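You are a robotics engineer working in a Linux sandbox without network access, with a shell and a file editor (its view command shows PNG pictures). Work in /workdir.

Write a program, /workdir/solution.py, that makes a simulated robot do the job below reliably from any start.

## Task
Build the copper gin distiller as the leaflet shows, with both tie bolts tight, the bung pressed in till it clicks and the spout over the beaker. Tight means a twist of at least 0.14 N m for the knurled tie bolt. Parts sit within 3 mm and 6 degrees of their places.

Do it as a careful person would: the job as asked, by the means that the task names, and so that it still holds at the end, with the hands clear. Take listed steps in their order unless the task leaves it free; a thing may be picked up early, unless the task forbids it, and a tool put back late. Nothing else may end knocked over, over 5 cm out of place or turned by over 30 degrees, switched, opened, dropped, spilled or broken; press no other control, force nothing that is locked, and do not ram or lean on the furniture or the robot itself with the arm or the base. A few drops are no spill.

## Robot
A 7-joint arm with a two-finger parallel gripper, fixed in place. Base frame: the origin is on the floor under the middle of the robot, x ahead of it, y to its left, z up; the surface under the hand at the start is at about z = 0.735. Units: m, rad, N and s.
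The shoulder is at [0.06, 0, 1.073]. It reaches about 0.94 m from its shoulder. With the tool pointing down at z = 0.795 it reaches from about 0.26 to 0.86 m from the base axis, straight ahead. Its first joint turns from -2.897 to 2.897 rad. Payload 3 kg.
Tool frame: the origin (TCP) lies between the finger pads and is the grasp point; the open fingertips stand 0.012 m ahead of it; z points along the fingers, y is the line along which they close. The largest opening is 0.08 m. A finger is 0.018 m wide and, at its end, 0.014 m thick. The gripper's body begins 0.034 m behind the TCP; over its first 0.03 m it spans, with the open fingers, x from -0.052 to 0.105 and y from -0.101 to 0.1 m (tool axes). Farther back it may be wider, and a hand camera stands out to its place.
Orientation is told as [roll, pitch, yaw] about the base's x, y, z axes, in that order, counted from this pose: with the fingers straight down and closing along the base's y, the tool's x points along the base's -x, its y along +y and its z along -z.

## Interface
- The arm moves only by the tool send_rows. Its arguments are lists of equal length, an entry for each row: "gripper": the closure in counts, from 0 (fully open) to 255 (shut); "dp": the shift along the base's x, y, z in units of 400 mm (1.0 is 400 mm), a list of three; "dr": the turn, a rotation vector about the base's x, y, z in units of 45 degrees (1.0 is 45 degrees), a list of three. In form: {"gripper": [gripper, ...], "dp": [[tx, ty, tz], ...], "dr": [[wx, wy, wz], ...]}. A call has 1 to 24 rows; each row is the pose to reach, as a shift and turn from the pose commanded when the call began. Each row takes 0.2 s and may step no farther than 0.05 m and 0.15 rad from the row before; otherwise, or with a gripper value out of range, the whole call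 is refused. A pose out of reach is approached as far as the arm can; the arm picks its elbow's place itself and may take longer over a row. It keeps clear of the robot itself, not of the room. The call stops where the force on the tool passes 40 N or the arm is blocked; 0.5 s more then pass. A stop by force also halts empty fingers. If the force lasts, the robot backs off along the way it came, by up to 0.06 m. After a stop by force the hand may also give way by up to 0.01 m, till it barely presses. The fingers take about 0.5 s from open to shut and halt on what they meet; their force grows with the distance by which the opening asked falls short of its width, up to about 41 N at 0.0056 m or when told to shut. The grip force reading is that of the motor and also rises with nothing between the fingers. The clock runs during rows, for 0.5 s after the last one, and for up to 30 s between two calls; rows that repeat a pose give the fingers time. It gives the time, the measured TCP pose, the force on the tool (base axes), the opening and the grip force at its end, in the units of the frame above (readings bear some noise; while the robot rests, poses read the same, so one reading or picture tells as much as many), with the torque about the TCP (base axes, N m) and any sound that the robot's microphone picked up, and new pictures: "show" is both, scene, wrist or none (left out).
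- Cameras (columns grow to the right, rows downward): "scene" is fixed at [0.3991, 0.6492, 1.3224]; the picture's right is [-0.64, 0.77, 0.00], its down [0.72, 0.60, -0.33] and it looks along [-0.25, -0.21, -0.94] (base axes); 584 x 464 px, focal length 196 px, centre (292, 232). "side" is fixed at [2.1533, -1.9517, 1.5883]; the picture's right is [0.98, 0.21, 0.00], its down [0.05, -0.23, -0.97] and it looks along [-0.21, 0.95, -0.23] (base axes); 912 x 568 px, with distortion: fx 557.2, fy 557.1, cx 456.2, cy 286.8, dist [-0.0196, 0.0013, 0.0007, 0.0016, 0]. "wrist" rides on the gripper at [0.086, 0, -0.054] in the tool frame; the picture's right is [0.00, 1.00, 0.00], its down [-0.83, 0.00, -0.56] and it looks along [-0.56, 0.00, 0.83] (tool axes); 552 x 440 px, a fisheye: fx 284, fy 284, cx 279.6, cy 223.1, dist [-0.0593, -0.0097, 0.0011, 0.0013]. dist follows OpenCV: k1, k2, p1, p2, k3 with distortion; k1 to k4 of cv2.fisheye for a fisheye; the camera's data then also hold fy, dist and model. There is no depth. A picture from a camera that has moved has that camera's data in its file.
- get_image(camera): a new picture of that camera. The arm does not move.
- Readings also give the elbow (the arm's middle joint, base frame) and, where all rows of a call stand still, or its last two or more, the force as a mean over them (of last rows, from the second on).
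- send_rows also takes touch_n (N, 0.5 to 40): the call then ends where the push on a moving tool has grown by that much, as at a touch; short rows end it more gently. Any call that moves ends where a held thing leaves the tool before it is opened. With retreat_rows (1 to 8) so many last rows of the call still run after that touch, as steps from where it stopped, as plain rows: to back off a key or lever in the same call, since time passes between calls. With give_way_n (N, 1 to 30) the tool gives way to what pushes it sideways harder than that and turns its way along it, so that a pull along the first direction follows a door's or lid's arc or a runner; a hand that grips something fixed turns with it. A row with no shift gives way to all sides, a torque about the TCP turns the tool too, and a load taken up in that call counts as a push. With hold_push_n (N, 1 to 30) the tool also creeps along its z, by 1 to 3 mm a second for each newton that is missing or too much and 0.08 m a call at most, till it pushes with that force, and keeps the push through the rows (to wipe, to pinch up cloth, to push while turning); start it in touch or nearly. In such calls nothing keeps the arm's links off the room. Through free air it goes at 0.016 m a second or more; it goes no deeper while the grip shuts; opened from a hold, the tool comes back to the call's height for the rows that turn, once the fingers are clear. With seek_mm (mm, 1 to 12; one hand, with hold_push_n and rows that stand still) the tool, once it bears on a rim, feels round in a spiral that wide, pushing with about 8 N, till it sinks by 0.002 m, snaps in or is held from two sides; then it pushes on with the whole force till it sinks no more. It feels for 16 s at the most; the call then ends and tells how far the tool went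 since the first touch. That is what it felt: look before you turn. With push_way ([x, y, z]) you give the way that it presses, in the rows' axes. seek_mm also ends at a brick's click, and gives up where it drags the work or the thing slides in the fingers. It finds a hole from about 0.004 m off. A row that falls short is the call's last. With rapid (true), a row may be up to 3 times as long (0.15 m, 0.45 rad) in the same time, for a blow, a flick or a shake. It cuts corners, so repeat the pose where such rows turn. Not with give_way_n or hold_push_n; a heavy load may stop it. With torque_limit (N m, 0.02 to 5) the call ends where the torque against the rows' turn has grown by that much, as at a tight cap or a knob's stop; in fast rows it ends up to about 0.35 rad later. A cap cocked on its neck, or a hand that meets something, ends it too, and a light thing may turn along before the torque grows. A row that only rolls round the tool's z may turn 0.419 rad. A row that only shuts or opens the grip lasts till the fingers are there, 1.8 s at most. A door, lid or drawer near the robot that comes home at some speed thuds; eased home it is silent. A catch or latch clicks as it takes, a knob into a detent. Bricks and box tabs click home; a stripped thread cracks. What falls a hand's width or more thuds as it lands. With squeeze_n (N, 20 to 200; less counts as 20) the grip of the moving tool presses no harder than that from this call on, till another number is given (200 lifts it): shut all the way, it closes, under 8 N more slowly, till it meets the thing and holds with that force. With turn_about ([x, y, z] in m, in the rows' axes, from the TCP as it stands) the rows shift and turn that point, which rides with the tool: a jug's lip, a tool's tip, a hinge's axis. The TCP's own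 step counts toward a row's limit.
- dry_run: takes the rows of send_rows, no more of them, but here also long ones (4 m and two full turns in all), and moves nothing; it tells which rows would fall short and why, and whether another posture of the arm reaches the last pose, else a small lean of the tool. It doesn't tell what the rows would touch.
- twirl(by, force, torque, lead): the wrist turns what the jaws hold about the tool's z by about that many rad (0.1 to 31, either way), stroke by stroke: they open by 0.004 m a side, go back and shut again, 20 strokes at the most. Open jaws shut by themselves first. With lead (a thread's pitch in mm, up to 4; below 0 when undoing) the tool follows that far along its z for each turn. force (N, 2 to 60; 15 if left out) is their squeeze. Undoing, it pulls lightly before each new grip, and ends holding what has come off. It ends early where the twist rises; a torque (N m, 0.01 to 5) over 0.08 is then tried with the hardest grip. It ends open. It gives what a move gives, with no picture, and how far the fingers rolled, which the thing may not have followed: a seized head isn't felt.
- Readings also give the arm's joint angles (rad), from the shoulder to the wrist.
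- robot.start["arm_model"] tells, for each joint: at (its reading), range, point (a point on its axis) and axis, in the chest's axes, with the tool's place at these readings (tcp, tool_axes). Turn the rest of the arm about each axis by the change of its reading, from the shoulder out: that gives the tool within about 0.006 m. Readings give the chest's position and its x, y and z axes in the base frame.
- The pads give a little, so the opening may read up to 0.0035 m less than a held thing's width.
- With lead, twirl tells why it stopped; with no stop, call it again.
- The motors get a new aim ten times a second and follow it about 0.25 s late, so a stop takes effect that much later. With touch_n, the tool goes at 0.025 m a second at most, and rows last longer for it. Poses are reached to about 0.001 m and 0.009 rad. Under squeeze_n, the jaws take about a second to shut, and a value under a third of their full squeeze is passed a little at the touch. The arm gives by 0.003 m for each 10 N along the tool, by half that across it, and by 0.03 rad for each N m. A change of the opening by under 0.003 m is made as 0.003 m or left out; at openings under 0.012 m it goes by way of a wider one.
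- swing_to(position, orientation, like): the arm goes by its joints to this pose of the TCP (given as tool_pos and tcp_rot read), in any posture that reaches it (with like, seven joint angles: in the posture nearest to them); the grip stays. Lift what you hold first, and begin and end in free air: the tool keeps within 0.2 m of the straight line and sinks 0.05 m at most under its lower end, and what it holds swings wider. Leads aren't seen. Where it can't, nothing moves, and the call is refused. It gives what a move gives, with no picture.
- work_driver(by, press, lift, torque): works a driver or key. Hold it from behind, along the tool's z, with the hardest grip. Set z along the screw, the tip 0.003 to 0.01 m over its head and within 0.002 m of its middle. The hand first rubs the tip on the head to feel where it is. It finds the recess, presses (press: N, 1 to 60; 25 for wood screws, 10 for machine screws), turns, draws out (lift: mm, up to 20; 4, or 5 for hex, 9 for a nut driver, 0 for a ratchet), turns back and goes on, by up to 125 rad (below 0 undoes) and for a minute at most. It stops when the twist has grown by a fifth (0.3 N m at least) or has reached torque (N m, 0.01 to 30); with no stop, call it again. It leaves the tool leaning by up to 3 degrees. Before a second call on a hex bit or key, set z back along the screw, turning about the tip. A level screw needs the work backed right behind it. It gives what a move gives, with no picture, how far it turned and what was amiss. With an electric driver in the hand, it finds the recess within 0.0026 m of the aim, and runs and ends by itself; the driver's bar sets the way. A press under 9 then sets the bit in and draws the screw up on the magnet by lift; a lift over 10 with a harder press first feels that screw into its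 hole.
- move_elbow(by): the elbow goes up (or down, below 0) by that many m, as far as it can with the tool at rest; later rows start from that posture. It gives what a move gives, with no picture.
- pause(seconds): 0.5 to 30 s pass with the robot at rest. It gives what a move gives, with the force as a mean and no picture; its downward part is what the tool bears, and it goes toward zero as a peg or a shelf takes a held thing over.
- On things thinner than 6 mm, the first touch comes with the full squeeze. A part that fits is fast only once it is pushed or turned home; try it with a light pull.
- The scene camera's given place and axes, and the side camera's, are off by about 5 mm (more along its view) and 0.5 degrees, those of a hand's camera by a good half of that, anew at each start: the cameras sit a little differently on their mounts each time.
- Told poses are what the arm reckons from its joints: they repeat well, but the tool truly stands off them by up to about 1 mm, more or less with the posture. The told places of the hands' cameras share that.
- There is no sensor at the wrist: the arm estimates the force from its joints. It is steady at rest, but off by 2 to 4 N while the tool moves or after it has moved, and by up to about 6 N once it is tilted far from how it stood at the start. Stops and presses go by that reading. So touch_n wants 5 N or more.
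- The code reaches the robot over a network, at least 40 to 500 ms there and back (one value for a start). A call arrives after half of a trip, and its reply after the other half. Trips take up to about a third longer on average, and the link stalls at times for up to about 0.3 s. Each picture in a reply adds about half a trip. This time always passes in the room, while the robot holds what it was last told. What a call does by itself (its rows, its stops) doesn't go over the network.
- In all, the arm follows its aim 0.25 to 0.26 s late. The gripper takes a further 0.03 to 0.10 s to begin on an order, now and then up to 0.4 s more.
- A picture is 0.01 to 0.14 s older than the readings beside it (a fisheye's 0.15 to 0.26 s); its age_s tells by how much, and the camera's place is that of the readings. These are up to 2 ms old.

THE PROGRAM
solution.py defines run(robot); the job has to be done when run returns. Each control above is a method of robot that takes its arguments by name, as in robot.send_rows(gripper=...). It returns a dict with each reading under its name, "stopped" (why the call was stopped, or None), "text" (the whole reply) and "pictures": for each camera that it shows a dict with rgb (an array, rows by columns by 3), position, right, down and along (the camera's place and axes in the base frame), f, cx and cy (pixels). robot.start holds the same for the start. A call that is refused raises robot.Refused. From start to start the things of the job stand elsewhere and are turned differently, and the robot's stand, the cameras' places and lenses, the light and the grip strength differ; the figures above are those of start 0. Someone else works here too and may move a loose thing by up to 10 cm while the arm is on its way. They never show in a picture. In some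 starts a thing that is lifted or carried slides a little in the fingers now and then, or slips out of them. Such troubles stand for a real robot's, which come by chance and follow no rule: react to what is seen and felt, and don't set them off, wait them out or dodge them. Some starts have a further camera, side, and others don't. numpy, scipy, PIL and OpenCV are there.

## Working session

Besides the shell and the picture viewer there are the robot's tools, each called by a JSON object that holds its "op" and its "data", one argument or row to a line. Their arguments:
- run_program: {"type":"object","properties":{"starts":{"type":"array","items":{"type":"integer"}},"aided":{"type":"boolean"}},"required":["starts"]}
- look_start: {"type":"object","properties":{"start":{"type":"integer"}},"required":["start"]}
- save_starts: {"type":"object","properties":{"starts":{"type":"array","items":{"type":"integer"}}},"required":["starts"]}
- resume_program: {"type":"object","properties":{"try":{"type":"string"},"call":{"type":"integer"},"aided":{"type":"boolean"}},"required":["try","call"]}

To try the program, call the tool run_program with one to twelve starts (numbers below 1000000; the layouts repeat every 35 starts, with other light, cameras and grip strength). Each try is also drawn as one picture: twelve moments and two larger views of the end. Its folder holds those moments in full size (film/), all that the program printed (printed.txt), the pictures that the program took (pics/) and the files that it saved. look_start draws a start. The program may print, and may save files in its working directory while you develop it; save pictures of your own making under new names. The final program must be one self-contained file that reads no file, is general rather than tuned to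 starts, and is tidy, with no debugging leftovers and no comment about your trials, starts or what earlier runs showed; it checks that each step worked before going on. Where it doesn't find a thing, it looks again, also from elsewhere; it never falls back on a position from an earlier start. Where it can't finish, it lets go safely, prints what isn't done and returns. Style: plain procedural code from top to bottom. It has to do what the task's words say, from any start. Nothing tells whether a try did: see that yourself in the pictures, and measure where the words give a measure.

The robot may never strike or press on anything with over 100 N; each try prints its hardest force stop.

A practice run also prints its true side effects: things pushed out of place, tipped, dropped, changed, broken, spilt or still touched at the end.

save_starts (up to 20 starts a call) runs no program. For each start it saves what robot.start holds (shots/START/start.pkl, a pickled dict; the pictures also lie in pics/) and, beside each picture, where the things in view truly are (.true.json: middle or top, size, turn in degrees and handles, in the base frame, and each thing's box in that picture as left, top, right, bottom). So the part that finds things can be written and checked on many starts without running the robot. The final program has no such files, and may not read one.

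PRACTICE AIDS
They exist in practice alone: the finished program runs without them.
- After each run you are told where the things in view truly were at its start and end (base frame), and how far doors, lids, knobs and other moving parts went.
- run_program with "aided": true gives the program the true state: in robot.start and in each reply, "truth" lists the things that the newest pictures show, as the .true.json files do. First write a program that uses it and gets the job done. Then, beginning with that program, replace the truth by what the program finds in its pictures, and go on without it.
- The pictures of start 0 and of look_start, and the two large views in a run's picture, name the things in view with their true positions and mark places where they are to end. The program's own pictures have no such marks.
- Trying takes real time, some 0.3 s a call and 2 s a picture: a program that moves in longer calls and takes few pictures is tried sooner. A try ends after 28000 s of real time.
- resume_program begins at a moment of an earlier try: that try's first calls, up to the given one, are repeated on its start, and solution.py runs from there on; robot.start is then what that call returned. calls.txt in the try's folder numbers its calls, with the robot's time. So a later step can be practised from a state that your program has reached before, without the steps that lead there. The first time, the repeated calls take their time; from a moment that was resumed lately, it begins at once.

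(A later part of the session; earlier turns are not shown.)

```bash
cd /workdir/dev; cat m3_look.py
```

```text
# ---------------------------------------------------------------- looking round

KIT = dict(condenser=(1, 0.3), pipe=(1, 0.3), bolt=(2, 0.28), head=(1, 0.28), chamber=(1, 0.36), plate=(3, 0.3),
           glass=(3, 0.22), bung=(1, 0.3), cap=(3, 0.22), thermometer=(1, 0.33), basket=(1, 0.38), beaker=(1, 0.26))


def add(kind, T, **notes):
    THINGS.append(dict(kind=kind, T=T, **notes))
    return THINGS[-1]


def built():
    return [thing for thing in THINGS if thing['kind'] == 'base' or thing.get('placed')]


def look_from(robot, goals, dislike=0):
    """A picture from the handiest of some tool poses, as a list of one view or none."""
    q, cost = postures(goals)
    cost = cost + dislike + 0.1 * np.abs(q - STATE['q']).max(1)
    roomy = (k for k in np.argsort(cost) if np.isfinite(cost[k]) and room_at(q[k:k + 1])[0] > 0.027)
    for _, k in zip(range(3), roomy):
        if travel(robot, goals[k]):
            return [snap(robot)]
    return []


def look_at(robot, point, distance, yaw, lean):
    """A picture with the point near its middle, taken about so far off and with the tool about so turned."""
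    ways = lattice([0, 0.03, 0.06, 0.1, 0.15], np.arange(-3, 3.1, 0.5), [0, -0.2, 0.2, -0.4, 0.4])
    R = np.array([leaning(yaw + a, lean + b) for _, a, b in ways])
    eyes = point - (distance + ways[:, :1]) * (R @ MOUNT[:3, :3] @ unit([0, -0.15, 1]))
    return look_from(robot, pose(eyes - R @ MOUNT[:3, 3], R), ways ** 2 @ [150, 2, 6])


def bearing_of(point):
    return np.arctan2(point[1], point[0] - ARM['points'][0, 0])


def sweep(robot, flip=0):
    """Pictures along the whole mat, by turns from its front and from its back."""
    views, ways = [], lattice([0, 0.04, 0.08], np.arange(-0.6, 0.61, 0.2), np.arange(-0.8, 0.1, 0.1))
    R = np.array([leaning(heading(STATE['mat']) + np.pi / 2 + a, lean) for _, a, lean in ways])
    for k in range(8):
        y, lean = ((-0.19, -0.2), (-0.03, -0.45))[(k + flip) % 2]
        eyes = carry(STATE['mat'], [0.48 - 0.12 * k, y, 0.33]) + ways[:, :1] * UP
        views += look_from(robot, pose(eyes - R @ MOUNT[:3, 3], R), (ways - [0, 0, lean]) ** 2 @ [150, 1, 6])
    return views


def survey(robot):
    """Find the base, calibrate the hand camera on it, and find the scenery and the parts. Gives the base, or None."""
    move(robot, pose([*STATE['tool'][:2, 3], 1.13], STATE['tool'][:3, :3]))
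    views = []
    for radius in (0.42, 0.52):
        for a in np.array([0.95, 0, -0.95]) * np.copysign(1, STATE['q'][0]):
            goal = pose(ARM['points'][0] * [1, 1, 0] + [radius * np.cos(a), radius * np.sin(a), 1.13], leaning(a, -0.15))
            swing(robot, goal, postures(goal[None])[0][0])
            views.append(snap(robot))
        score, STATE['mat'] = find_base(views, TABLE + MAT_HEIGHT)
        if score > 0.15:
            break
    else:
        return None
    base, leaflet = add('base', STATE['mat']), add('leaflet', find_scenery('leaflet', views, np.arange(-0.5, 0.51, 0.08))[1])
    counter = add('counter', base['T'] @ pose(COUNTER))
    centre, close = carry(base['T'], [0.03, 0, 0.08]), []
    for yaw, lean in ((3.0, -0.25), (1.5, 0), (0, -0.5), (0, 0.15), (-1.5, -0.3)):
        close += look_at(robot, centre, 0.22, bearing_of(centre) + yaw, lean)
    STATE['mat'] = base['T'] = calibrate(base['T'], close)
    for yaw in (-0.6, 0.6):
        close += look_at(robot, carry(base['T'], [0.43, 0.05, 0.1]), 0.25, heading(base['T']) + np.pi / 2 + yaw, -0.1)
    close += sweep(robot)
    STATE['mat'] = base['T'] = fit('base', STATE['mat'], views + close, (0.01, 0.01, 0.01, 0, 0, 0.05), (3, 3) + (2,) * 8, lens=True)
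    balance_white(views + close)
    leaflet['T'] = fit('leaflet', leaflet['T'], views + close, (0.01, 0.01, 0, 0, 0, 0.1), (8, 6, 4, 3, 2))
    counter['T'] = add('holders', STATE['mat'])['T'] @ pose(COUNTER)
    for kind in ('bin', 'box'):
        score, T = find_scenery(kind, views + close, [0])
        if score > 0.26:
            add(kind, T)
    take_stock(close)
    for cap in [thing for thing in THINGS if thing['kind'] == 'cap']:
        if close_in('cap', upended('cap', cap['T']), cap['views'])[0] > close_in('cap', cap['T'], cap['views'])[0]:
            inspect(robot, cap)
    for kind in missing():
        look_for(robot, kind, [])
    return base


def missing():
    return [kind for kind, (count, _) in KIT.items() for _ in range(count - sum(thing['kind'] == kind for thing in THINGS))]


def stand_up(kind, T, views):
    """A part in a holder has its foot there; one on level ground is exactly upright, unless the views clearly show it tilted."""
    centre, pivot = middle(kind, T), holder_of(kind, T)
    if pivot is not None:
        R = turn_between(T[:3, 2], carry(T, 2 * SHAPES[kind]['middle'] * UP) - pivot) @ T[:3, :3]
        T = pose(pivot - (pivot[2] - STATE['mat'][2, 3]) * R[:, 2], R)
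        return fit(kind, T, views, freedom_of(kind, T, 0.002, 0.05), (3, 2, 2), screens_for(None))
    R = turn_between(T[:3, 2], UP) @ T[:3, :3]
    upright = pose(centre - R @ SHAPES[kind]['middle'], R)
    foot = ground(carry(upright, SHAPES[kind]['hull'][SHAPES[kind]['hull'][:, 2] < 0.002]))
    if kind in HOLDERS or T[2, 2] < 0.95 or np.ptp(foot) > 0 or abs(upright[2, 3] - foot[0]) > 0.003:
        return T
    poses = shifted(upright, lattice(*[np.arange(-0.004, 0.0041, 0.001)] * 2, [foot[0] - upright[2, 3]]))
    upright = poses[rate(kind, poses, views, 0.0007, 120).argmax()]
    upright = fit(kind, upright, views, (0.003, 0.003, 0.0007, 0, 0, 0.05 * (kind not in ROUND)), (3, 2, 2))
    return upright if judge(kind, upright, views, 0) > 0.85 * judge(kind, T, views, 0) else T


def screens_for(thing):
    return [(other['kind'], other['T']) for other in others(thing) if other['kind'] in ('base', 'holders') or other.get('placed')]


def overlap(kind, T):
    """The share of a part that would have to be within the ground or other things at this pose."""
    points, size = carry(T, SHAPES[kind]['hull']), len(SHAPES[kind]['hull'])
    shared = np.mean(points[:, 2] < ground(points) - 0.003)
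    for other in THINGS:
        between = inverse(other['T']) @ T
        shared += inside(SHAPES[other['kind']], carry(between, SHAPES[kind]['hull'])).mean()
        shared += inside(SHAPES[kind], carry(inverse(between), SHAPES[other['kind']]['hull'])).sum() / size
    return shared


def merit(kind, score, T):
    return score * (1 - overlap(kind, T)) ** 2


def upended(kind, T):
    return T @ pose(2 * SHAPES[kind]['middle'] * UP, turn([0, np.pi, 0]))


def take_stock(views):
    """Add to the known things the missing parts that the views show."""
    def accept(score, T):
        centre = middle(kind, T)
        apart = all(np.linalg.norm(centre - middle(kind, thing['T'])) > 0.018 for thing in THINGS if thing['kind'] == kind)
        if kind in missing() and apart and merit(kind, score, T) > KIT[kind][1]:
            add(kind, stand_up(kind, T, nearest(views, centre)), views=nearest(views, centre), score=score)
    for kind in dict.fromkeys(missing()):
        for view in views:
            cover(view, [thing for thing in THINGS if thing['kind'] != 'holders'])
        for T in in_holders(kind):
            accept(*close_in(kind, T, views, screens_for(None)))
        if kind in missing():
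            spins = np.radians(np.arange(0, 360, 45) if kind in ('head', 'condenser') else [0])
            spots = table_spots(0.003 if size_of(kind) < 0.025 else 0.005)
            rough = search(kind, views, spots[spots[:, 2] < STATE['mat'][2, 3] + 0.02], turn_z(spins), KIT[kind][0] + 3)
            for score, T in sorted([close_in(kind, T, views) for T in rough], key=lambda entry: -merit(kind, *entry)):
                accept(score, T)
    for view in views:
        cover(view, [])


def confirm(thing, view):
    """Whether a loose part is still where it was; if so, the view sharpens its pose."""
    kind = thing['kind']
    thing['score'], T = refit(kind, thing['T'], [view], freedom_of(kind, thing['T'], 0.0015, 0.07), screens_for(thing))
    if thing['score'] < 0.3 or np.linalg.norm(middle(kind, T) - middle(kind, thing['T'])) > 0.006:
        return False
    thing['views'] = [view] + [old for old in thing['views'] if judge(kind, T, [old], 0) > 0.08][:3]
    T = fit(kind, T, thing['views'], freedom_of(kind, T), (3, 2, 2, 2), screens_for(thing))
    thing['T'] = stand_up(kind, T, thing['views'])
    return True


def inspect(robot, thing):
    """Look at a part closely from three sides, to settle its pose and which end of it is which. False if it isn't there."""
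    kind, centre, views = thing['kind'], middle(thing['kind'], thing['T']), []
    for yaw in (0, 1.7, -1.7):
        views += look_at(robot, centre, 0.14 + 0.7 * size_of(kind), bearing_of(centre) + yaw, -0.1)
    for view in views:
        cover(view, [])
    poses = [thing['T']] if kind == 'glass' else [thing['T'], upended(kind, thing['T'])]
    found = [close_in(kind, T, views, screens_for(thing)) for T in poses]
    report('inspect', kind, *[x for score, T in found for x in (score, dict(T=T))])
    score, T = max(found, key=lambda entry: entry[0])
    thing.update(T=stand_up(kind, T, views), views=views, score=score)
    return score > KIT[kind][1] + 0.05


def pick_out(robot, kind, views, spots, guesses):
    """The missing part that the views show at one of the guessed poses or anywhere on the spots, however it lies, or None."""
    for view in views:
        cover(view, [thing for thing in others(*built()) if thing['kind'] != 'holders'])
    rough = list(guesses)
    for lie in [(0, 0), *LIES[kind]]:
        rough += [T for T in search(kind, views, spots, headings(kind, *lie), 10) if overlap(kind, T) < 0.33][:4]
    found = [close_in(kind, T, views, screens_for(None)) for T in rough]
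    found = [(merit(kind, score, T), T) for score, T in found if merit(kind, score, T) > 0.5 * KIT[kind][1]]
    report('found', kind, *[x for score, T in sorted(found, key=lambda entry: -entry[0])[:4] for x in (score, dict(T=T))])
    if found:
        scores, poses = map(np.array, zip(*found))
        for T in peaks(kind, poses, scores, 3):
            if inspect(robot, add(kind, T)):
                return THINGS[-1]
            THINGS.pop()
    return None


def look_for(robot, kind, guesses, flip=1):
    """Find a missing part: round the first of the guessed poses, then all over the table. None if it isn't seen."""
    views, spots, thing = [], table_spots(0.003 if size_of(kind) < 0.025 else 0.005), None
    if guesses:
        centre = np.r_[middle(kind, guesses[0])[:2], STATE['mat'][2, 3]]
        for yaw, lean in ((0, -0.4), (1.7, -0.1), (-1.7, -0.1)):
            views += look_at(robot, centre, 0.33, bearing_of(centre) + yaw, lean)
        thing = pick_out(robot, kind, views, spots[np.linalg.norm(spots - centre, axis=1) < 0.2], guesses + in_holders(kind))
    return thing or pick_out(robot, kind, views + sweep(robot, flip), spots, in_holders(kind))
```

```bash
cd /workdir/dev; cat m4_job.py m5_bolts.py; cat dbg.py x2.py x3.py lg.sh env.py
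```

```text
# ---------------------------------------------------------------- taking and placing

SQUEEZE = 30
# The leaflet's steps: the part, what takes it, its seat on that, how deep it goes in, and how far it stays proud (mm).
TIER = [('cap', 'plate', (0, 0, 13), 10.7), ('glass', 'plate', (0, 0, 9), 4)]
STEPS = [('beaker', 'base', (*RING, 14), 4), ('thermometer', 'base', (*WELL, 78), 24), ('bung', 'base', (*PORT, 79.8), 12, 7),
         ('plate', 'base', (0, 0, 84.2), 4), *TIER, ('plate', 'glass', (0, 0, 24.1), 4), *TIER, ('plate', 'glass', (0, 0, 24.1), 4), *TIER,
         ('chamber', 'glass', (0, 0, 24.1), 4), ('basket', 'chamber', (0, 0, 8), 32, 14), ('head', 'chamber', (0, 0, 36), 4),
         *[('bolt', 'base head', (*nut, 77), 152, 8.5) for nut in NUTS],
         ('condenser', 'base', (*POST, 89.2), 21), ('pipe', 'head condenser', (0, 0, 31), 13)]


def centred(kind, hold):
    """A part's pose in the tool's axes once the pads have closed on it."""
    x, _, z = inverse(hold)[:3, 3]
    point, line = np.array([0, 0, z]), hold[:3, 2]
    if kind == 'pipe':
        point, line = (point + [np.copysign(0.0625, x), 0, 0], line) if abs(x) > 0.03 else ([0, 0, 0.0515], hold[:3, 0])
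    R = turn_between(line, line * [1, 0, 1]) @ hold[:3, :3]
    return pose(carry(hold, point) * [1, 0, 1] - R @ point, R)


def holds(thing):
    return abs(STATE['gap'] - thing['width'] + 0.0005) < 0.0035


def take(robot, thing, grip, direct):
    """Pick a part up, to seat it directly or only to move it; False if it is no longer there or the fingers missed it."""
    opening = thing['width'] + SPARE
    set_jaws(robot, opening)
    if not travel(robot, backed(thing['T'] @ grip, STANDOFF)) or not confirm(thing, snap(robot)):
        return False
    move(robot, backed(thing['T'] @ grip, 0.03), 0.02)
    blocked = move(robot, thing['T'] @ grip, 0.005, 1, touch_n=8)['stopped']
    if not blocked and confirm(thing, snap(robot)):
        if np.linalg.norm((thing['T'] @ grip - STATE['tool'])[:3, 3]) > 0.0008:
            move(robot, thing['T'] @ grip, 0.002, 1, touch_n=8)
        thing['hold'] = inverse(STATE['tool']) @ thing['T']
        set_jaws(robot, 0, 2, squeeze_n=SQUEEZE)
        if direct:
            thing['hold'] = centred(thing['kind'], thing['hold'])
        else:
            thing['width'] = max(STATE['gap'], 0.006)
        lift = 0.025 * UP
        if thing['T'][2, 2] > 0.97:
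            lift = thing['T'][:3, 2] * (thing.get('sunk', 0.05 if thing['kind'] == 'bolt' else 0.015) + 0.01)
        if holds(thing) and not move(robot, shifted(STATE['tool'], lift), 0.008)['stopped']:
            return True
        set_jaws(robot, opening)
    move(robot, backed(STATE['tool'], STANDOFF), 0.02)
    return False


def gauge_hold(thing, view, doubt):
    """Measure how the part sits in the fingers, where it may have slid down or swung. In doubt, the view counts for more."""
    kind, tool = thing['kind'], STATE['tool']
    T, axes = tool @ thing['hold'], tool[:3, :3]
    lever = middle(kind, T) - tool[:3, 3]
    moves = np.block([[axes, np.cross(axes.T, lever).T], [np.zeros((3, 3)), axes]])
    slide = np.r_[axes @ (axes[2] * [1, 0, 1]), 0, 0, 0] * 0.002
    spin = np.r_[np.cross(T[:3, 2], lever), T[:3, 2]] * 0.03 * (kind in ('head', 'condenser', 'pipe'))
    shift = 0.0006 if doubt else 0.00015
    swing = (0.002 if doubt or kind in ('pipe', 'condenser') else 0.0002) / max(0.03, np.linalg.norm(lever))
    roll = (0.1 if doubt else 0.03) if kind == 'pipe' else 0.005
    loose = np.c_[moves * [shift, 0.0004, shift, roll, swing, 0.005], slide, spin]
    if kind == 'bolt':
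        kind, loose = 'knob', np.c_[np.r_[axes * shift, np.zeros((3, 3))], slide]
    thing['score'], T = refit(kind, T, [view], loose, [(other['kind'], other['T']) for other in built()], 1.04 if doubt else 1.2)
    thing.update(T=T, hold=inverse(tool) @ T)


def gauge_still(view, supports, held=None):
    """Measure, from the arm's present posture, where the still is and where the parts are that take the next one."""
    def screens(thing):
        return [(other['kind'], other['T']) for other in built() + [held] if other and other is not thing]
    base = built()[0]
    change = fit('base', base['T'], [view], (0.001, 0.001, 0.0007, 0, 0, 0.001), (3, 2, 2), screens(base)) @ inverse(base['T'])
    for thing in built():
        thing['T'] = change @ thing['T']
    for thing in supports:
        if thing is not base:
            freedom = (0.0006, 0.0006, 0.0002, 0, 0, 0.01 * (thing['kind'] not in ROUND))
            thing['T'] = fit(thing['kind'], thing['T'], [view], freedom, (3, 2, 2), screens(thing))


def seat_of(step):
    """Where a step's part belongs, going by the latest poses of what takes it."""
    base, supports = built()[0]['T'], [thing['T'] for thing in step['on']]
    place, R = supports[0][:3, 3] + base[:3, :3] @ step['at'], base[:3, :3]
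    if step['kind'] in ('plate', 'glass', 'chamber', 'head'):
        inward = (base[:3, 3] - place) * [1, 1, 0]
        place += inward * min(0.8, 0.0006 / (np.linalg.norm(inward) + 1e-9))
    if step['kind'] == 'bolt':
        ears = carry(supports[1], [(x / 1000, y / 1000, 0.01) for x, y in NUTS])
        R = turn_between(UP, ears[np.linalg.norm(ears - place, axis=1).argmin()] - place) @ R
    if step['kind'] == 'pipe':
        span = (supports[1] - supports[0])[:3, 3] * [1, 1, 0]
        place, R = place + span / 2, turn_z(np.arctan2(span[1], span[0]))
    return pose(place, R @ turn_z(step['spin']))


def tool_at(thing, step, height, aside=(0, 0)):
    """The tool's pose when the held part is so high over its seat and so far aside. A bolt pivots in the head's ear."""
    lean = turn_between(UP, [-aside[0], -aside[1], 0.15 - height]) if step['depth'] - height > 0.1 else np.eye(3)
    return seat_of(step) @ pose([*aside, height], lean) @ inverse(thing['hold'])


def choose_spin(thing, step):
    """Turn the seat about its axis, as far as the part allows, to suit the hand and the arm. False if no way fits."""
    kind = thing['kind']
    spins = np.arange(0, 2 * np.pi, np.pi / 18 if kind in ROUND else 2 * np.pi if kind == 'condenser' else np.pi)
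    tools = seat_of({**step, 'spin': 0}) @ pose(step['proud'] * UP, turn_z(spins)) @ inverse(thing['hold'])
    cost = strain(tools, (step['depth'] + 0.025) * UP, thing['width'] + 0.008, cloud(others(thing)))
    cost += 0.05 * np.abs(postures(tools)[0] - STATE['q']).max(1)
    if kind == 'bolt':
        cost -= 2 * tools[:, :3, 0] @ unit(built()[0]['T'][:3, :3] @ step['at'] * [1, 1, 0])
    step['spin'] = spins[cost.argmin()]
    return np.isfinite(cost.min())


def aim(robot, thing, step, height, aside=(0, 0), doubt=False):
    """Measure the held part and its seat anew, and bring it so high over the seat. False if that fails."""
    if not holds(thing):
        return False
    view = snap(robot)
    gauge_hold(thing, view, doubt)
    gauge_still(view, step['on'], thing)
    return move(robot, tool_at(thing, step, height, aside), 0.005, 1, touch_n=8)['stopped'] != 'out of reach' and holds(thing)


def enter(robot, thing, step, mouth, enough, floor, bears=True):
    """Lower the held part from just over a hole's mouth toward the floor (heights over its seat), trying again in
    widening rings round it till the part gets low enough and, if it should, bears on something there."""
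    rings = [turn_z(np.radians([0, 180, 60, 240, 120, 300]) + 0.5 * k)[:, :2, 0] * 0.0015 * (k + 1) for k in range(2)]
    for tries, aside in enumerate(np.vstack([np.zeros((2, 2)), *rings])):
        if not aim(robot, thing, step, mouth + 0.002, aside, doubt=tries % 6 == 1):
            return False
        touched = move(robot, tool_at(thing, step, floor, aside), 0.0015, touch_n=6)['stopped']
        short = (STATE['tool'] @ thing['hold'] - seat_of(step))[2, 3]
        report(thing['kind'], 'short', short, bool(touched))
        if short < enough and (touched or not bears) or not holds(thing):
            return holds(thing)
        move(robot, shifted(STATE['tool'], (mouth + 0.004 - short) * UP), 0.004, 1)
    return False


def put(robot, thing, step):
    """Carry the held part to its seat and lower it in. False if it would not go in, or if it slipped out on the way."""
    kind, depth, proud = thing['kind'], step['depth'], step['proud']
    if not (choose_spin(thing, step) and travel(robot, tool_at(thing, step, depth + 0.025), thing)
            and aim(robot, thing, step, depth + 0.005)):
        return False
    if kind == 'bolt':
        home = (enter(robot, thing, step, depth, depth - 0.009, depth - 0.012, False) and aim(robot, thing, step, 0.07)
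                and aim(robot, thing, step, 0.018) and enter(robot, thing, step, 0.0125, 0.011, 0.0025))
    elif kind == 'basket':
        home = enter(robot, thing, step, depth, proud + 0.005, proud - 0.0015, False)
    else:
        home = enter(robot, thing, step, depth, proud + min(0.6 * (depth - proud), 0.005), proud - 0.006)
    if not home and holds(thing):
        move(robot, tool_at(thing, step, depth + 0.025), 0.008, touch_n=10)
    return home


def let_go(robot, thing):
    thing['T'] = STATE['tool'] @ thing['hold']
    set_jaws(robot, thing['width'] + 0.008)
    move(robot, shifted(STATE['tool'], 0.04 * UP), 0.01, 1)


def set_down(robot, thing):
    goal = choose_release(thing)
    if goal is not None and travel(robot, shifted(goal, 0.04 * UP), thing):
        move(robot, goal, 0.004, 2, touch_n=6)
    report('set down', thing['kind'], goal is not None, dict(T=STATE['tool'] @ thing['hold']))
    let_go(robot, thing)


def offset(kind, T, seat):
    """How far the farthest point of a part is from where its seat would have it."""
    hull = SHAPES[kind]['hull']
    if kind in ROUND:
        seat = seat @ pose(rotation=turn_z(heading(inverse(seat) @ T)))
    seats = [seat, seat @ pose(rotation=turn_z(np.pi))][:1 + (kind in ('head', 'pipe'))]
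    return min(np.linalg.norm(carry(T, hull) - carry(place, hull), axis=1).max() for place in seats)


def seated(robot, thing, step, views):
    """Whether the views show a part, which has left the fingers, in its seat; if so it counts to the still."""
    kind, screens = thing['kind'], screens_for(thing)
    seat = shifted(seat_of(step), step['proud'] * (kind != 'basket') * UP)
    freedom = (0.001, 0.001, 0.002 if kind == 'bung' else 0.0002, 0, 0, 0.03 * (kind not in ROUND))
    start = pose([*thing['T'][:2, 3], seat[2, 3]], seat[:3, :3]) if offset(kind, thing['T'], seat) < 0.02 else seat
    sitting = fit(kind, start, views, freedom, (4, 3, 2, 2), screens)
    score = judge(kind, sitting, views, 0, screens)
    best, free = refit(kind, sitting, views, freedom_of(kind, sitting, 0.002, 0.04), screens)
    report(kind, 'placed', score, dict(T=sitting), 'free', best, dict(T=free), offset(kind, sitting, seat), offset(kind, free, seat))
    if best < 0.3 or not (offset(kind, free, seat) < 0.0028 or score > 0.8 * best and offset(kind, sitting, seat) < 0.0035):
        return False
    thing.update(T=sitting, placed=True)
    if kind == 'bolt' and not 0.005 < (reach_knob(robot, thing) or 0) < 0.0098:
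        thing['placed'] = False
    return thing['placed']


def press_bung(robot, bung, step):
    """Press the bung home with the shut fingertips, harder each time, till it clicks."""
    tools = seat_of(step) @ pose([0, 0, 0.0257 + 0.012], [leaning(yaw, 0) for yaw in np.arange(0, 6.2, 0.26)])
    cost = strain(tools, 0.04 * UP, 0, cloud(others(bung))) + 0.3 * np.abs(postures(tools)[0] - STATE['q']).max(1)
    home = tools[cost.argmin()]
    set_jaws(robot, 0)
    if not travel(robot, shifted(home, 0.04 * UP)):
        return False
    for force in (20, 28, 36):
        move(robot, shifted(home, 0.014 * UP), 0.01)
        reply = move(robot, shifted(home, -0.018 * UP), 0.0016, touch_n=force)
        report('bung', (STATE['tool'] - home)[2, 3], reply.get('heard'))
        if reply.get('heard'):
            break
    move(robot, shifted(home, 0.04 * UP), 0.01)
    bung['T'] = seat_of(step)
    return bool(reply.get('heard'))


def fit_part(robot, thing, step, grip, direct):
    """One try at a part. True if it sits in its seat; else its pose is the last one known, and the fingers are empty."""
    if not take(robot, thing, grip, direct):
        step['misses'] += 1
        return False
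    step['misses'] = 0
    if direct and put(robot, thing, step):
        let_go(robot, thing)
        return seated(robot, thing, step, [snap(robot)])
    set_jaws(robot, 0, 2)
    if STATE['gap'] > 0.002:
        set_down(robot, thing)
    else:
        report('LOST', thing['kind'], dict(T=STATE['tool'] @ thing['hold']))
        let_go(robot, thing)
    return False


def make_room(robot, thing, step):
    """Move off a loose part that keeps the hand from a thing, and find it again. False if there is none to move."""
    tree, choices = cKDTree(cloud([thing])), []
    for other in others(thing, *built()):
        distance = tree.query(cloud([other]))[0].min()
        if other['kind'] in KIT and distance < 0.12:
            cost, grip, other['width'] = choose_pinch(other)
            if np.isfinite(cost):
                choices.append((min(choose_pinch(thing, other)[0], 50) + 100 * distance, other, grip))
    if choices:
        _, other, grip = min(choices, key=lambda choice: choice[0])
        report('make room', other['kind'])
        fit_part(robot, other, step, grip, False)
        THINGS[:] = others(other)
        look_for(robot, other['kind'], [other['T']])
    return bool(choices)


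def do_step(robot, kind, on, at, depth, proud=0):
    """Fit one part, finding and taking it anew where it was moved, fell or does not sit right. False if that keeps failing."""
    supports = [[thing for thing in built() if thing['kind'] == name][-1] for name in on.split()]
    step = dict(kind=kind, on=supports, at=np.array(at) / 1000, depth=depth / 1000, proud=proud / 1000, spin=0, misses=0)
    thing = None
    for tries in range(12):
        seat = shifted(seat_of(step), step['proud'] * UP)
        loose = [thing] if thing else [other for other in THINGS if other['kind'] == kind and not other.get('placed')]
        guesses = [seat]
        if loose:
            (cost, grip, width), thing = min([(choose_grip(other, seat), other) for other in loose], key=lambda way: way[0][0])
            direct = np.isfinite(cost) and step['misses'] % 3 < 2
            if not direct:
                cost, grip, width = choose_pinch(thing)
            thing['width'] = width
            if not np.isfinite(cost):
                if make_room(robot, thing, step):
                    continue
                step['misses'] += 1
            elif fit_part(robot, thing, step, grip, direct):
                break
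            THINGS[:], guesses = others(thing), [thing['T'], seat]
        thing = look_for(robot, kind, guesses, tries % 2)
        if not (thing or loose) or step['misses'] > 4:
            return False
        if thing and np.linalg.norm((thing['T'] - seat)[:2, 3]) < 0.02:
            thing['sunk'] = step['depth']
            if seated(robot, thing, step, thing['views']):
                break
    else:
        return False
    THINGS[:] = others(thing) + [thing]
    return kind != 'bung' or press_bung(robot, thing, step)

# ---------------------------------------------------------------- the tie bolts

STROKE, PITCH, TIGHT = 1.4, 0.001, 0.22


def astride(bolt, roll, rise=0.0):
    """The tool with its fingers round a bolt's knob, rolled from where both are equally far from the dome."""
    return shifted(grip_on(0.159, 0, bolt['yaw'] - roll), carry(bolt['T'], [0, 0, 0.16]) + (rise - 0.16) * UP)


def find_knob(robot, bolt, rise):
    """Measure a knob from both ends of a stroke. Gives how high it stands over the head's ear, or None."""
    head, views = [thing for thing in built() if thing['kind'] == 'head'][0], []
    for roll in (STROKE / 2, -STROKE / 2):
        move(robot, astride(bolt, roll, rise), 0.01, 2)
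        views.append(snap(robot))
    score, bolt['T'] = refit('knob', bolt['T'], views, np.diag([0.001, 0.001, 0.0015, 0, 0, 0]))
    report('knob', score, bolt)
    return (bolt['T'] - head['T'])[2, 3] + 0.142 if score > 0.3 else None


def reach_knob(robot, bolt):
    """Bring the open fingers over a knob. Gives how high it stands over the head's ear, or None."""
    options = []
    for bolt['yaw'] in heading(built()[0]['T']) + np.array([0.5, -0.5]) * np.pi:
        q, awkward = postures([astride(bolt, 0)])
        options.append((awkward[0] + abs(q[0, 6] - ARM['limits'][6].mean()), bolt['yaw']))
    bolt['yaw'] = min(options)[1]
    set_jaws(robot, 0.035)
    return find_knob(robot, bolt, 0.025) if travel(robot, astride(bolt, 0, 0.04)) else None


def turn_down(robot, bolt, gap, torque):
    """Turn a bolt till its knob is within the gap over the ear or the twist has reached the torque, in short strokes
    that keep the fingers off the dome. Gives how far it turned and whether the twist ended it."""
    turned_by, stopped = 0, False
    if reach_knob(robot, bolt) is not None:
        while not stopped and turned_by < 90:
            strokes = int(((find_knob(robot, bolt, 0) or gap) - gap) / PITCH * 2 * np.pi / STROKE)
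            for _ in range(min(strokes, 10)):
                move(robot, astride(bolt, -STROKE / 2), 0.01, 2)
                reply = note(robot.twirl(by=STROKE, force=15, torque=torque, lead=PITCH * 1000))
                turned_by += reply['fingers rolled']
                bolt['T'] = shifted(bolt['T'], -PITCH * reply['fingers rolled'] / (2 * np.pi) * UP)
                stopped = 'torque asked' in (reply['stopped'] or '')
                if stopped:
                    break
            if strokes <= 10:
                break
    move(robot, shifted(STATE['tool'], 0.04 * UP), 0.01)
    report('turned', turned_by, stopped, bolt)
    return turned_by, stopped


def fasten(robot):
    """Run both bolts down before either bears on the head, which it would tip; then tighten them by turns."""
    bolts = [thing for thing in built() if thing['kind'] == 'bolt']
    for bolt in bolts[::-1]:
        turn_down(robot, bolt, 0.0006, 0.1)
    done = 0
    for bolt, torque in zip(bolts * 4, [0.1] + [TIGHT] * 7):
        turned_by, stopped = turn_down(robot, bolt, -0.003, torque)
        done = (done + 1 if turned_by < 0.3 else 1) if stopped and torque == TIGHT else 0
        if done == 2:
            return True
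    return False


def run(robot):
    learn_arm(robot.start)
    note(robot.start)
    STATE['grip'] = 0
    if not THINGS and not survey(robot):
        print('Not done: the still was not found, so nothing is built.')
        return
    for number, step in list(enumerate(STEPS))[len(built()) - 1:]:
        if step[0] == 'condenser' and not fasten(robot):
            print('Not done: the tie bolts are not both tight; the condenser and the pipe are not fitted.')
            break
        if not do_step(robot, *step):
            print('Not done:', ', '.join(later[0] for later in STEPS[number:]) + '.')
            break
    else:
        print('The still is built.')
    move(robot, shifted(STATE['tool'], 0.06 * UP), 0.02)


import pickle as _pk, time as _tm, traceback as _tb, sys as _sys
_LOG=open('log.txt','w'); _REC=[]; _N=[0,0.0]; _TR={}
def _say(*a): print(f'[{_N[0]} {_N[1]:.0f}s]',*a,file=_LOG,flush=True)
def _mm(v): return np.round(np.asarray(v)*1000,1).tolist()
def _slim(): return [{k:v for k,v in t.items() if k!='views'} for t in THINGS]
def _inbase(T):
    E=inverse(built()[0]['T'])@T
    return f"{_mm(E[:3,3])} tilt {np.degrees(np.arccos(min(1,E[2,2]))):.1f}"
def report(*a):
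    _say('REPORT',*[_inbase(x['T']) if isinstance(x,dict) else round(x,4) if isinstance(x,float) else x for x in a])
class _Robot:
    def __init__(s,r): s.r=r; s.start=r.start; s.Refused=r.Refused
    def __getattr__(s,name):
        def call(**k):
            try: r=getattr(s.r,name)(**k)
            except s.r.Refused as e: _say(name,'REFUSED',e); raise
            _N[0]+=1; _N[1]=r.get('t',_N[1])
            if 'truth' in r: _TR[_N[0]]=r['truth']
            opts={a:b for a,b in k.items() if a not in('by','gripper','dp','dr','position','orientation','like','camera')}
            if name!='get_image' and (opts or r.get('stopped') or 'reach' in r['text'] or r.get('sound')):
                extra={a:b for a,b in r.items() if a not in ('t','tool_pos','tcp_rot','ft_force','torque','finger_gap','finger_force','joint angles','elbow','text','pictures','truth','chest position','chest axes','mean force','stopped','stops so far',"joints allow a turn about the tool's z of") and b is not None and not a.startswith('stopped in')}
                _say('  ',name,opts,'F',np.round(r['ft_force'],1).tolist(),'M',np.round(r['torque'],2).tolist(),'gap',r['finger_gap'],extra or '',_inbase(pose(r['tool_pos'])) if 'limit' in (r['stopped'] or '') and THINGS else '',(r['stopped'] or '').split(';')[0][:110])
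            return r
        return call
def _wrap(name,after):
    f=globals()[name]
    def g(*a,**k):
        t0=_tm.process_time(); pre=_slim(); r=f(*a,**k); after(a,r,pre,_tm.process_time()-t0); return r
    globals()[name]=g
def _rec(tag,view): _REC.append(dict(tag=tag,call=view.get('call'),gap=view['gap'],things=_slim(),lens=STATE['lens'],balance=STATE['balance'],mat=STATE['mat'],tool=STATE['tool']))
def _old(pre,thing): return pre[[t is thing for t in THINGS].index(True)]
_wrap('snap',lambda a,r,pre,dt:r.update(call=_N[0]))
_wrap('confirm',lambda a,r,pre,dt:(_say('confirm',a[0]['kind'],r,round(a[0]['score'],2),'d',_mm(middle(a[0]['kind'],a[0]['T'])-middle(a[0]['kind'],_old(pre,a[0])['T'])),_inbase(a[0]['T'])),_rec('confirm '+a[0]['kind'],a[1])))
def _gh(a,r,pre,dt):
    o=_old(pre,a[0])['hold']; n=a[0]['hold']; k=a[0]['kind']; _REC.append(dict(tag='hold',call=_N[0],kind=k,old=o,new=n,tool=STATE['tool'],doubt=a[2],state={}))
    _say('hold',k,round(a[0]['score'],2),'d',_mm(middle(k,n)-middle(k,o)),'rot',np.degrees(Rotation.from_matrix(n[:3,:3]@o[:3,:3].T).as_rotvec()).round(1).tolist())
_wrap('gauge_hold',_gh)
_wrap('gauge_still',lambda a,r,pre,dt:(_say('still d',_mm(THINGS[0]['T'][:3,3]-pre[0]['T'][:3,3]),*[t['kind']+' '+_inbase(t['T']) for t in a[1] if t['kind']!='base']),_rec('still',a[0])))
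_wrap('take_stock',lambda a,r,pre,dt:_say('stock',f'{dt:.0f}s',*[f"{t['kind']} {t['score']:.2f} {_inbase(t['T'])};" for t in THINGS[len(pre):]],'MISSING',missing()))
_wrap('choose_grip',lambda a,r,pre,dt:_say('grip' if r[0]<5 else 'GRIP',a[0]['kind'],f'{r[0]:.1f} lean {np.degrees(np.arctan2(r[1][2,0],-r[1][2,2])):.0f} w{r[2]*1000:.0f} {dt:.1f}s'))
_wrap('choose_pinch',lambda a,r,pre,dt:_say('PINCH',a[0]['kind'],f'{r[0]:.1f} w{r[2]*1000:.0f} {dt:.1f}s',r[1] is not None and _mm(r[1][:3,3]),r[1] is not None and round(np.degrees(np.arccos(-(a[0]['T']@r[1])[2,2]*.9999)))))
_wrap('pick_out',lambda a,r,pre,dt:(_say('pick_out',r is not None,f'{dt:.0f}s'),_REC.append(dict(tag='pick_out',kind=a[1],calls=[(v['call'],v['gap']) for v in a[2]],guesses=a[4],call=_N[0],things=pre,state=dict(STATE),arm=ARM))))
_wrap('seated',lambda a,r,pre,dt:(r or _say('NOT SEATED'),_rec('seated '+a[1]['kind'],a[3][0])))
_wrap('take',lambda a,r,pre,dt:r or _say('TAKE FAILED'))
_wrap('travel',lambda a,r,pre,dt:(not r or dt>3) and _say('travel',r,f'{dt:.1f}s'))
def _ck(a,r,pre,dt):
    _REC.append(dict(tag='state',call=_N[0],things=_slim(),state=dict(STATE),arm=ARM)); _say('DONE' if r is not False else 'FAILED',a[1])
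_wrap('do_step',_ck)
_wrap('fasten',lambda a,r,pre,dt:_ck((0,'fasten'),r,pre,dt))
_wrap('survey',lambda a,r,pre,dt:_ck((0,'survey'),r,pre,dt))
_IDS={116035: 0, 194423: 1, 114244: 2, 84848: 3, 205433: 4, 119263: 5, 86612: 6, 73710: 7, 81700: 8, 91107: 9, 81756: 10, 114267: 11, 108141: 12, 125499: 13, 91147: 14, 116008: 15, 92872: 16, 152941: 17, 89415: 18, 92938: 19, 114210: 20, 122770: 21, 121014: 22, 91103: 23, 119270: 24, 127234: 25, 108135: 26, 86622: 27, 89348: 28, 122742: 29, 122734: 30, 81672: 31, 108071: 32, 116038: 33, 125434: 34}
_S=[-1]
_run=run
def run(robot):
    w=robot.start.get('pictures',{}).get('scene'); _S[0]=_IDS.get(int(round(float(np.dot(w['position'],[1e4,3e4,7e4])))),-1) if w else -1; _say('start',_S[0])
    try: _run(_Robot(robot))
    except Exception: _say(*[l for l in _tb.format_exc().splitlines() if '^^' not in l and '~~' not in l and '_tm.' not in l and 'in g' not in l][-7:]); print(_tb.format_exc()[-60:])
    _say('END cpu',_tm.process_time())
    _pk.dump(dict(rec=_REC,truth=_TR),open('rec.pkl','wb'))
_fasten=fasten
def fasten(robot): return _fasten(robot) if _S[0] in (7,) else True
_DROPS={1:['bolt'],2:['bung','condenser'],4:['thermometer','head','pipe'],21:['bolt'],10:['plate','basket','bolt'],9:['beaker','condenser','pipe']}
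_put=put
def put(robot,thing,step):
    todo=_DROPS.get(_S[0],[])
    if thing['kind'] in todo:
        todo.remove(thing['kind']); g=np.random.default_rng(_N[0])
        for k in range(30):
            p=carry(STATE['mat'],[g.uniform(-.25,.35),g.uniform(-.17,-.09),0.06+0.45*size_of(thing['kind'])+0.05*g.random()])
            R=turn(g.choice([-1,1])*0.9*unit([*g.normal(size=2),0]))@STATE['tool'][:3,:3]; T=pose(p+(0.05+size_of(thing['kind']))*0.5*UP,R); q,c=postures(T[None])
            if c[0]<1 and room_at(q,thing)[0]>0.035 and travel(robot,T,thing): break
        _say('TEST DROP',thing['kind']); set_jaws(robot,thing['width']+0.012,4)
        return False
    return _put(robot,thing,step)
def fasten(robot): return True
#!/bin/bash
# compact log: lg.sh run from to
grep -v "drift\|\] grip\|DONE\|squeeze_n\|'touch_n': 8} F.*[0-9]  $" /workdir/runs/$1/log.txt | awk -v a=${2:-0} -v b=${3:-99999} '{n=substr($1,2)+0; if(n>=a&&n<=b)print}' | sed -e 's/ [0-9]*s\]//; s/^\[//; s/send_rows //; s/REPORT //; s/, /,/g; s/: the force on the tool changed by as much as was asked//; s/ M \[[^]]*\]//; s/   */ /g' | cut -c1-${4:-150}
import os
os.environ['OMP_NUM_THREADS']=os.environ['OPENBLAS_NUM_THREADS']='1'
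MODS=[m for m in ('head.py','v1_shapes.py','v2_kit.py','v3_vision.py','v4_find.py','m1_arm.py','m2_plan.py','m3_look.py','m4_job.py','m5_bolts.py') if os.path.exists(m)]
for m in MODS+['devtools.py','data.py']: exec(compile(open(m).read(),m,'exec'))
cv2.setNumThreads(1)
```

```bash
cd /workdir/dev; cat > lq.sh <<'EOF'
#!/bin/bash
./lg.sh $1 ${2:-0} ${3:-99999} ${4:-170} | grep -v " still d\| hold \|confirm .* True\|touch_n.*[0-9] *$\| placed \|stock\|pick_out True\|GRIP .* inf" | sed 's/\(found [a-z]* [^t]*tilt [0-9.]*\).*/\1/'
EOF
chmod +x lq.sh; ls ../runs/021_start1; grep -n "TEST DROP" ../runs/021_start*/log.txt; ./lg.sh 021_start1 560 | head -120
```

```text
calls.txt
film.png
log.txt
printed.txt
rec.pkl
solution.py
../runs/021_start1/log.txt:264:[467 766s] TEST DROP bolt
../runs/021_start10/log.txt:109:[185 314s] TEST DROP plate
../runs/021_start10/log.txt:349:[722 1284s] TEST DROP basket
../runs/021_start10/log.txt:391:[812 1450s] TEST DROP bolt
../runs/021_start2/log.txt:41:[123 223s] TEST DROP bung
../runs/021_start2/log.txt:329:[585 1007s] TEST DROP condenser
../runs/021_start4/log.txt:29:[141 293s] TEST DROP thermometer
../runs/021_start4/log.txt:274:[549 1030s] TEST DROP head
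../runs/021_start4/log.txt:370:[710 1343s] TEST DROP pipe
../runs/021_start9/log.txt:10:[77 147s] TEST DROP beaker
563 inspect bolt 0.1213 [118.2,-4.1,12.9] tilt 13.3 0.0989 [160.8,0.4,177.2] tilt 167.1
577 inspect bolt 0.1327 [-2.5,-49.9,77.2] tilt 6.0 0.0616 [-2.2,-37.2,245.4] tilt 176.0
577 pick_out False 16s
604 found bolt 0.1782 [5.3,-48.9,77.3] tilt 6.6 0.1596 [-3.5,-50.2,77.5] tilt 6.7
616 inspect bolt 0.1362 [1.1,-41.6,77.7] tilt 5.3 0.0634 [-9.0,-27.4,244.3] tilt 171.7
616 pick_out False 82s
622 confirm bolt True 0.65 d [0.0,0.1,-0.4] [401.2,48.9,-1.3] tilt 1.4
624 {'touch_n': 8} F [-0.1,1.2,0.3] gap 0.0333 
625 confirm bolt True 0.65 d [-0.1,0.0,-0.0] [401.1,48.9,-1.3] tilt 1.4
632 hold bolt 0.61 d [0.0,0.0,0.2] rot [0.0,0.0,-0.0]
632 still d [0.2,-0.6,0.1] head [-1.1,0.9,219.5] tilt 0.0
633 {'touch_n': 8} F [-0.4,0.9,-0.4] gap 0.0218 
634 hold bolt 0.63 d [0.0,0.0,-0.2] rot [-0.0,0.0,0.0]
634 still d [0.1,-0.3,0.1] head [-1.1,0.9,219.5] tilt 0.0
635 {'touch_n': 8} F [0.6,0.4,-0.7] gap 0.0218 
636 {'touch_n': 6} F [0.1,1.6,0.6] gap 0.0218 
636 bolt short 0.1401 False
637 hold bolt 0.55 d [0.0,0.0,-0.1] rot [-0.0,-0.0,0.0]
637 still d [0.2,-0.0,0.2] head [-1.0,0.8,219.5] tilt 0.0
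638 {'touch_n': 8} F [-1.0,1.3,-0.4] gap 0.0218 
639 hold bolt 0.46 d [-0.0,0.0,0.1] rot [-0.0,0.0,0.0]
639 still d [-0.2,-0.1,0.0] head [-0.9,0.9,219.5] tilt 0.0
640 {'touch_n': 8} F [-0.9,1.3,0.0] gap 0.0218 stopped in row 12
641 hold bolt 0.5 d [0.0,0.0,-0.2] rot [0.0,0.0,0.0]
641 still d [-0.3,0.1,-0.1] head [-0.9,0.9,219.5] tilt 0.0
642 {'touch_n': 8} F [-1.6,0.9,0.3] gap 0.0218 stopped in row 3
643 {'touch_n': 6} F [-2.2,1.7,0.1] gap 0.0218 stopped in row 4
643 bolt short 0.0274 True
645 hold bolt 0.49 d [0.5,0.4,-0.4] rot [0.0,0.0,0.0]
645 still d [-0.3,0.0,-0.1] head [-1.0,1.0,219.5] tilt 0.0
646 {'touch_n': 8} F [0.2,0.4,-0.4] gap 0.0218 stopped in row 3
647 {'touch_n': 6} F [-1.6,0.4,0.4] gap 0.0218 stopped in row 8
647 bolt short 0.0182 True
649 hold bolt 0.35 d [0.0,-0.1,-1.7] rot [-0.0,-0.0,-0.0]
649 still d [0.0,0.1,0.0] head [-1.0,0.9,219.5] tilt 0.0
650 {'touch_n': 8} F [-0.3,1.3,1.1] gap 0.0218 stopped in row 3
651 {'touch_n': 6} F [-0.8,1.6,0.6] gap 0.0218 stopped in row 4
651 bolt short 0.0197 True
653 hold bolt 0.33 d [-0.0,-0.0,0.1] rot [-0.0,0.0,0.0]
653 still d [0.1,-0.1,-0.0] head [-0.8,0.8,219.4] tilt 0.0
654 {'touch_n': 8} F [-1.1,0.1,1.0] gap 0.0218 stopped in row 2
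655 {'touch_n': 6} F [-1.5,1.1,0.6] gap 0.0218 stopped in row 4
655 bolt short 0.0193 True
657 hold bolt 0.32 d [-0.0,-0.0,0.1] rot [-0.0,-0.0,-0.0]
657 still d [-0.1,-0.1,-0.0] head [-0.8,0.8,219.4] tilt 0.0
658 {'touch_n': 8} F [-1.3,-0.4,13.2] gap 0.0218 
659 {'touch_n': 6} F [-1.8,-0.9,3.7] gap 0.0218 stopped in row 3
659 bolt short 0.0191 True
661 hold bolt 0.3 d [0.0,0.0,-0.1] rot [0.0,0.0,-0.0]
661 still d [-0.0,-0.1,0.1] head [-0.7,0.9,219.4] tilt 0.0
662 {'touch_n': 8} F [-1.4,-0.8,12.5] gap 0.0218 
663 {'touch_n': 6} F [-1.4,0.2,3.5] gap 0.0218 stopped in row 4
663 bolt short 0.0187 True
665 hold bolt 0.32 d [0.0,0.0,0.2] rot [-0.0,0.0,-0.0]
665 still d [-0.0,0.2,0.1] head [-0.8,0.9,219.4] tilt 0.0
666 {'touch_n': 8} F [-0.6,-1.4,13.0] gap 0.0218 
667 {'touch_n': 6} F [-1.6,-0.2,3.5] gap 0.0218 stopped in row 4
667 bolt short 0.0181 True
669 hold bolt 0.29 d [0.3,-0.2,-0.4] rot [-0.0,0.0,-0.0]
669 still d [0.0,-0.1,0.0] head [-0.8,0.9,219.4] tilt 0.0
670 {'touch_n': 8} F [-0.6,1.7,3.4] gap 0.0218 stopped in row 2
671 {'touch_n': 6} F [-0.3,1.0,2.3] gap 0.0218 stopped in row 4
671 bolt short 0.0185 True
673 hold bolt 0.32 d [-0.0,-0.0,-0.1] rot [-0.0,-0.0,-0.0]
673 still d [0.3,0.1,0.0] head [-0.7,1.0,219.5] tilt 0.0
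674 {'touch_n': 8} F [-1.9,0.5,3.0] gap 0.0218 stopped in row 2
675 {'touch_n': 6} F [-1.6,1.3,2.5] gap 0.0218 stopped in row 3
675 bolt short 0.0188 True
677 hold bolt 0.33 d [-0.0,0.0,0.2] rot [0.0,-0.0,-0.0]
677 still d [-0.1,0.0,-0.2] head [-0.7,1.1,219.5] tilt 0.0
678 {'touch_n': 8} F [-0.8,-0.1,2.1] gap 0.0218 stopped in row 2
679 {'touch_n': 6} F [-0.2,0.9,0.2] gap 0.0218 stopped in row 4
679 bolt short 0.0185 True
681 hold bolt 0.33 d [0.0,-0.0,0.2] rot [0.0,-0.0,0.0]
681 still d [0.1,-0.1,-0.1] head [-0.6,1.2,219.5] tilt 0.0
682 {'touch_n': 8} F [-2.1,0.4,2.1] gap 0.0218 stopped in row 2
683 {'touch_n': 6} F [-0.4,-0.5,1.0] gap 0.0218 stopped in row 4
683 bolt short 0.0187 True
685 hold bolt 0.35 d [0.0,0.0,-0.1] rot [0.0,-0.0,-0.0]
685 still d [-0.2,0.2,0.1] head [-0.5,1.3,219.6] tilt 0.0
686 {'touch_n': 8} F [-0.6,0.7,2.2] gap 0.0218 stopped in row 2
687 {'touch_n': 6} F [-1.4,0.7,1.6] gap 0.0218 stopped in row 4
687 bolt short 0.0186 True
689 hold bolt 0.3 d [0.0,0.0,-0.0] rot [0.0,-0.0,0.0]
689 still d [-0.1,0.1,-0.1] head [-0.4,1.5,219.6] tilt 0.0
690 {'touch_n': 8} F [-0.8,-0.5,1.0] gap 0.0218 stopped in row 2
691 {'touch_n': 6} F [-1.0,-0.6,0.2] gap 0.0218 stopped in row 3
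691 bolt short 0.0187 True
693 hold bolt 0.36 d [-0.0,-0.0,0.0] rot [-0.0,0.0,-0.0]
693 still d [0.2,-0.1,-0.0] head [-0.3,1.6,219.6] tilt 0.0
694 {'touch_n': 8} F [0.0,-0.1,0.2] gap 0.0218 stopped in row 2
695 {'touch_n': 6} F [-0.6,0.3,-0.3] gap 0.0218 stopped in row 4
695 bolt short 0.0189 True
697 {'touch_n': 10} F [0.5,1.1,-1.4] gap 0.0218 
704 {'touch_n': 6} F [-1.6,1.0,-1.3] gap 0.0218 
704 set down bolt True [-300.9,-224.0,2.7] tilt 50.0
721 found bolt 0.2284 [-310.6,-239.7,1.1] tilt 86.2
734 inspect bolt 0.2411 [-308.9,-239.5,3.3] tilt 87.4 0.0551 [-341.2,-75.9,14.9] tilt 91.5
734 pick_out False 13s
764 found bolt 0.2239 [-310.1,-240.0,10.5] tilt 89.7 0.147 [24.5,-22.6,78.7] tilt 8.4
776 inspect bolt 0.2337 [-310.2,-239.4,-1.0] tilt 85.6 0.0529 [-341.6,-77.5,11.8] tilt 90.1
788 inspect bolt 0.3894 [25.3,-23.3,78.7] tilt 8.7 0.0357 [-0.7,-35.8,242.9] tilt 168.4
788 pick_out True 83s
794 confirm bolt True 0.54 d [0.1,0.1,0.1] [25.3,-23.1,78.9] tilt 8.7
796 {'touch_n': 8} F [0.5,0.2,0.3] gap 0.0326 
797 confirm bolt True 0.48 d [0.0,-0.0,0.2] [25.3,-22.9,79.1] tilt 8.7
804 hold bolt 0.58 d [-0.3,0.0,0.9] rot [0.0,-0.0,-0.0]
804 still d [0.5,-0.3,0.1] head [-0.4,1.4,219.6] tilt 0.0
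805 {'touch_n': 8} F [-0.7,0.4,-1.4] gap 0.0218 
806 hold bolt 0.6 d [-0.0,0.0,0.1] rot [0.0,-0.0,-0.0]
806 still d [0.2,0.2,0.3] head [-0.5,1.2,219.6] tilt 0.0
807 {'touch_n': 8} F [-0.2,0.1,0.1] gap 0.0218 
808 {'touch_n': 6} F [-0.3,0.6,-1.0] gap 0.0218 
808 bolt short 0.1397 False
809 hold bolt 0.57 d [0.1,0.0,-0.1] rot [-0.0,0.0,0.0]
809 still d [0.1,-0.0,0.1] head [-0.4,1.1,219.6] tilt 0.0
810 {'touch_n': 8} F [-0.7,0.4,-0.7] gap 0.0218 
811 hold bolt 0.55 d [-0.0,0.0,0.1] rot [-0.0,0.0,0.0]
811 still d [-0.2,0.1,0.1] head [-0.4,1.0,219.6] tilt 0.0
812 {'touch_n': 8} F [-1.3,-0.5,-1.6] gap 0.0218 
```

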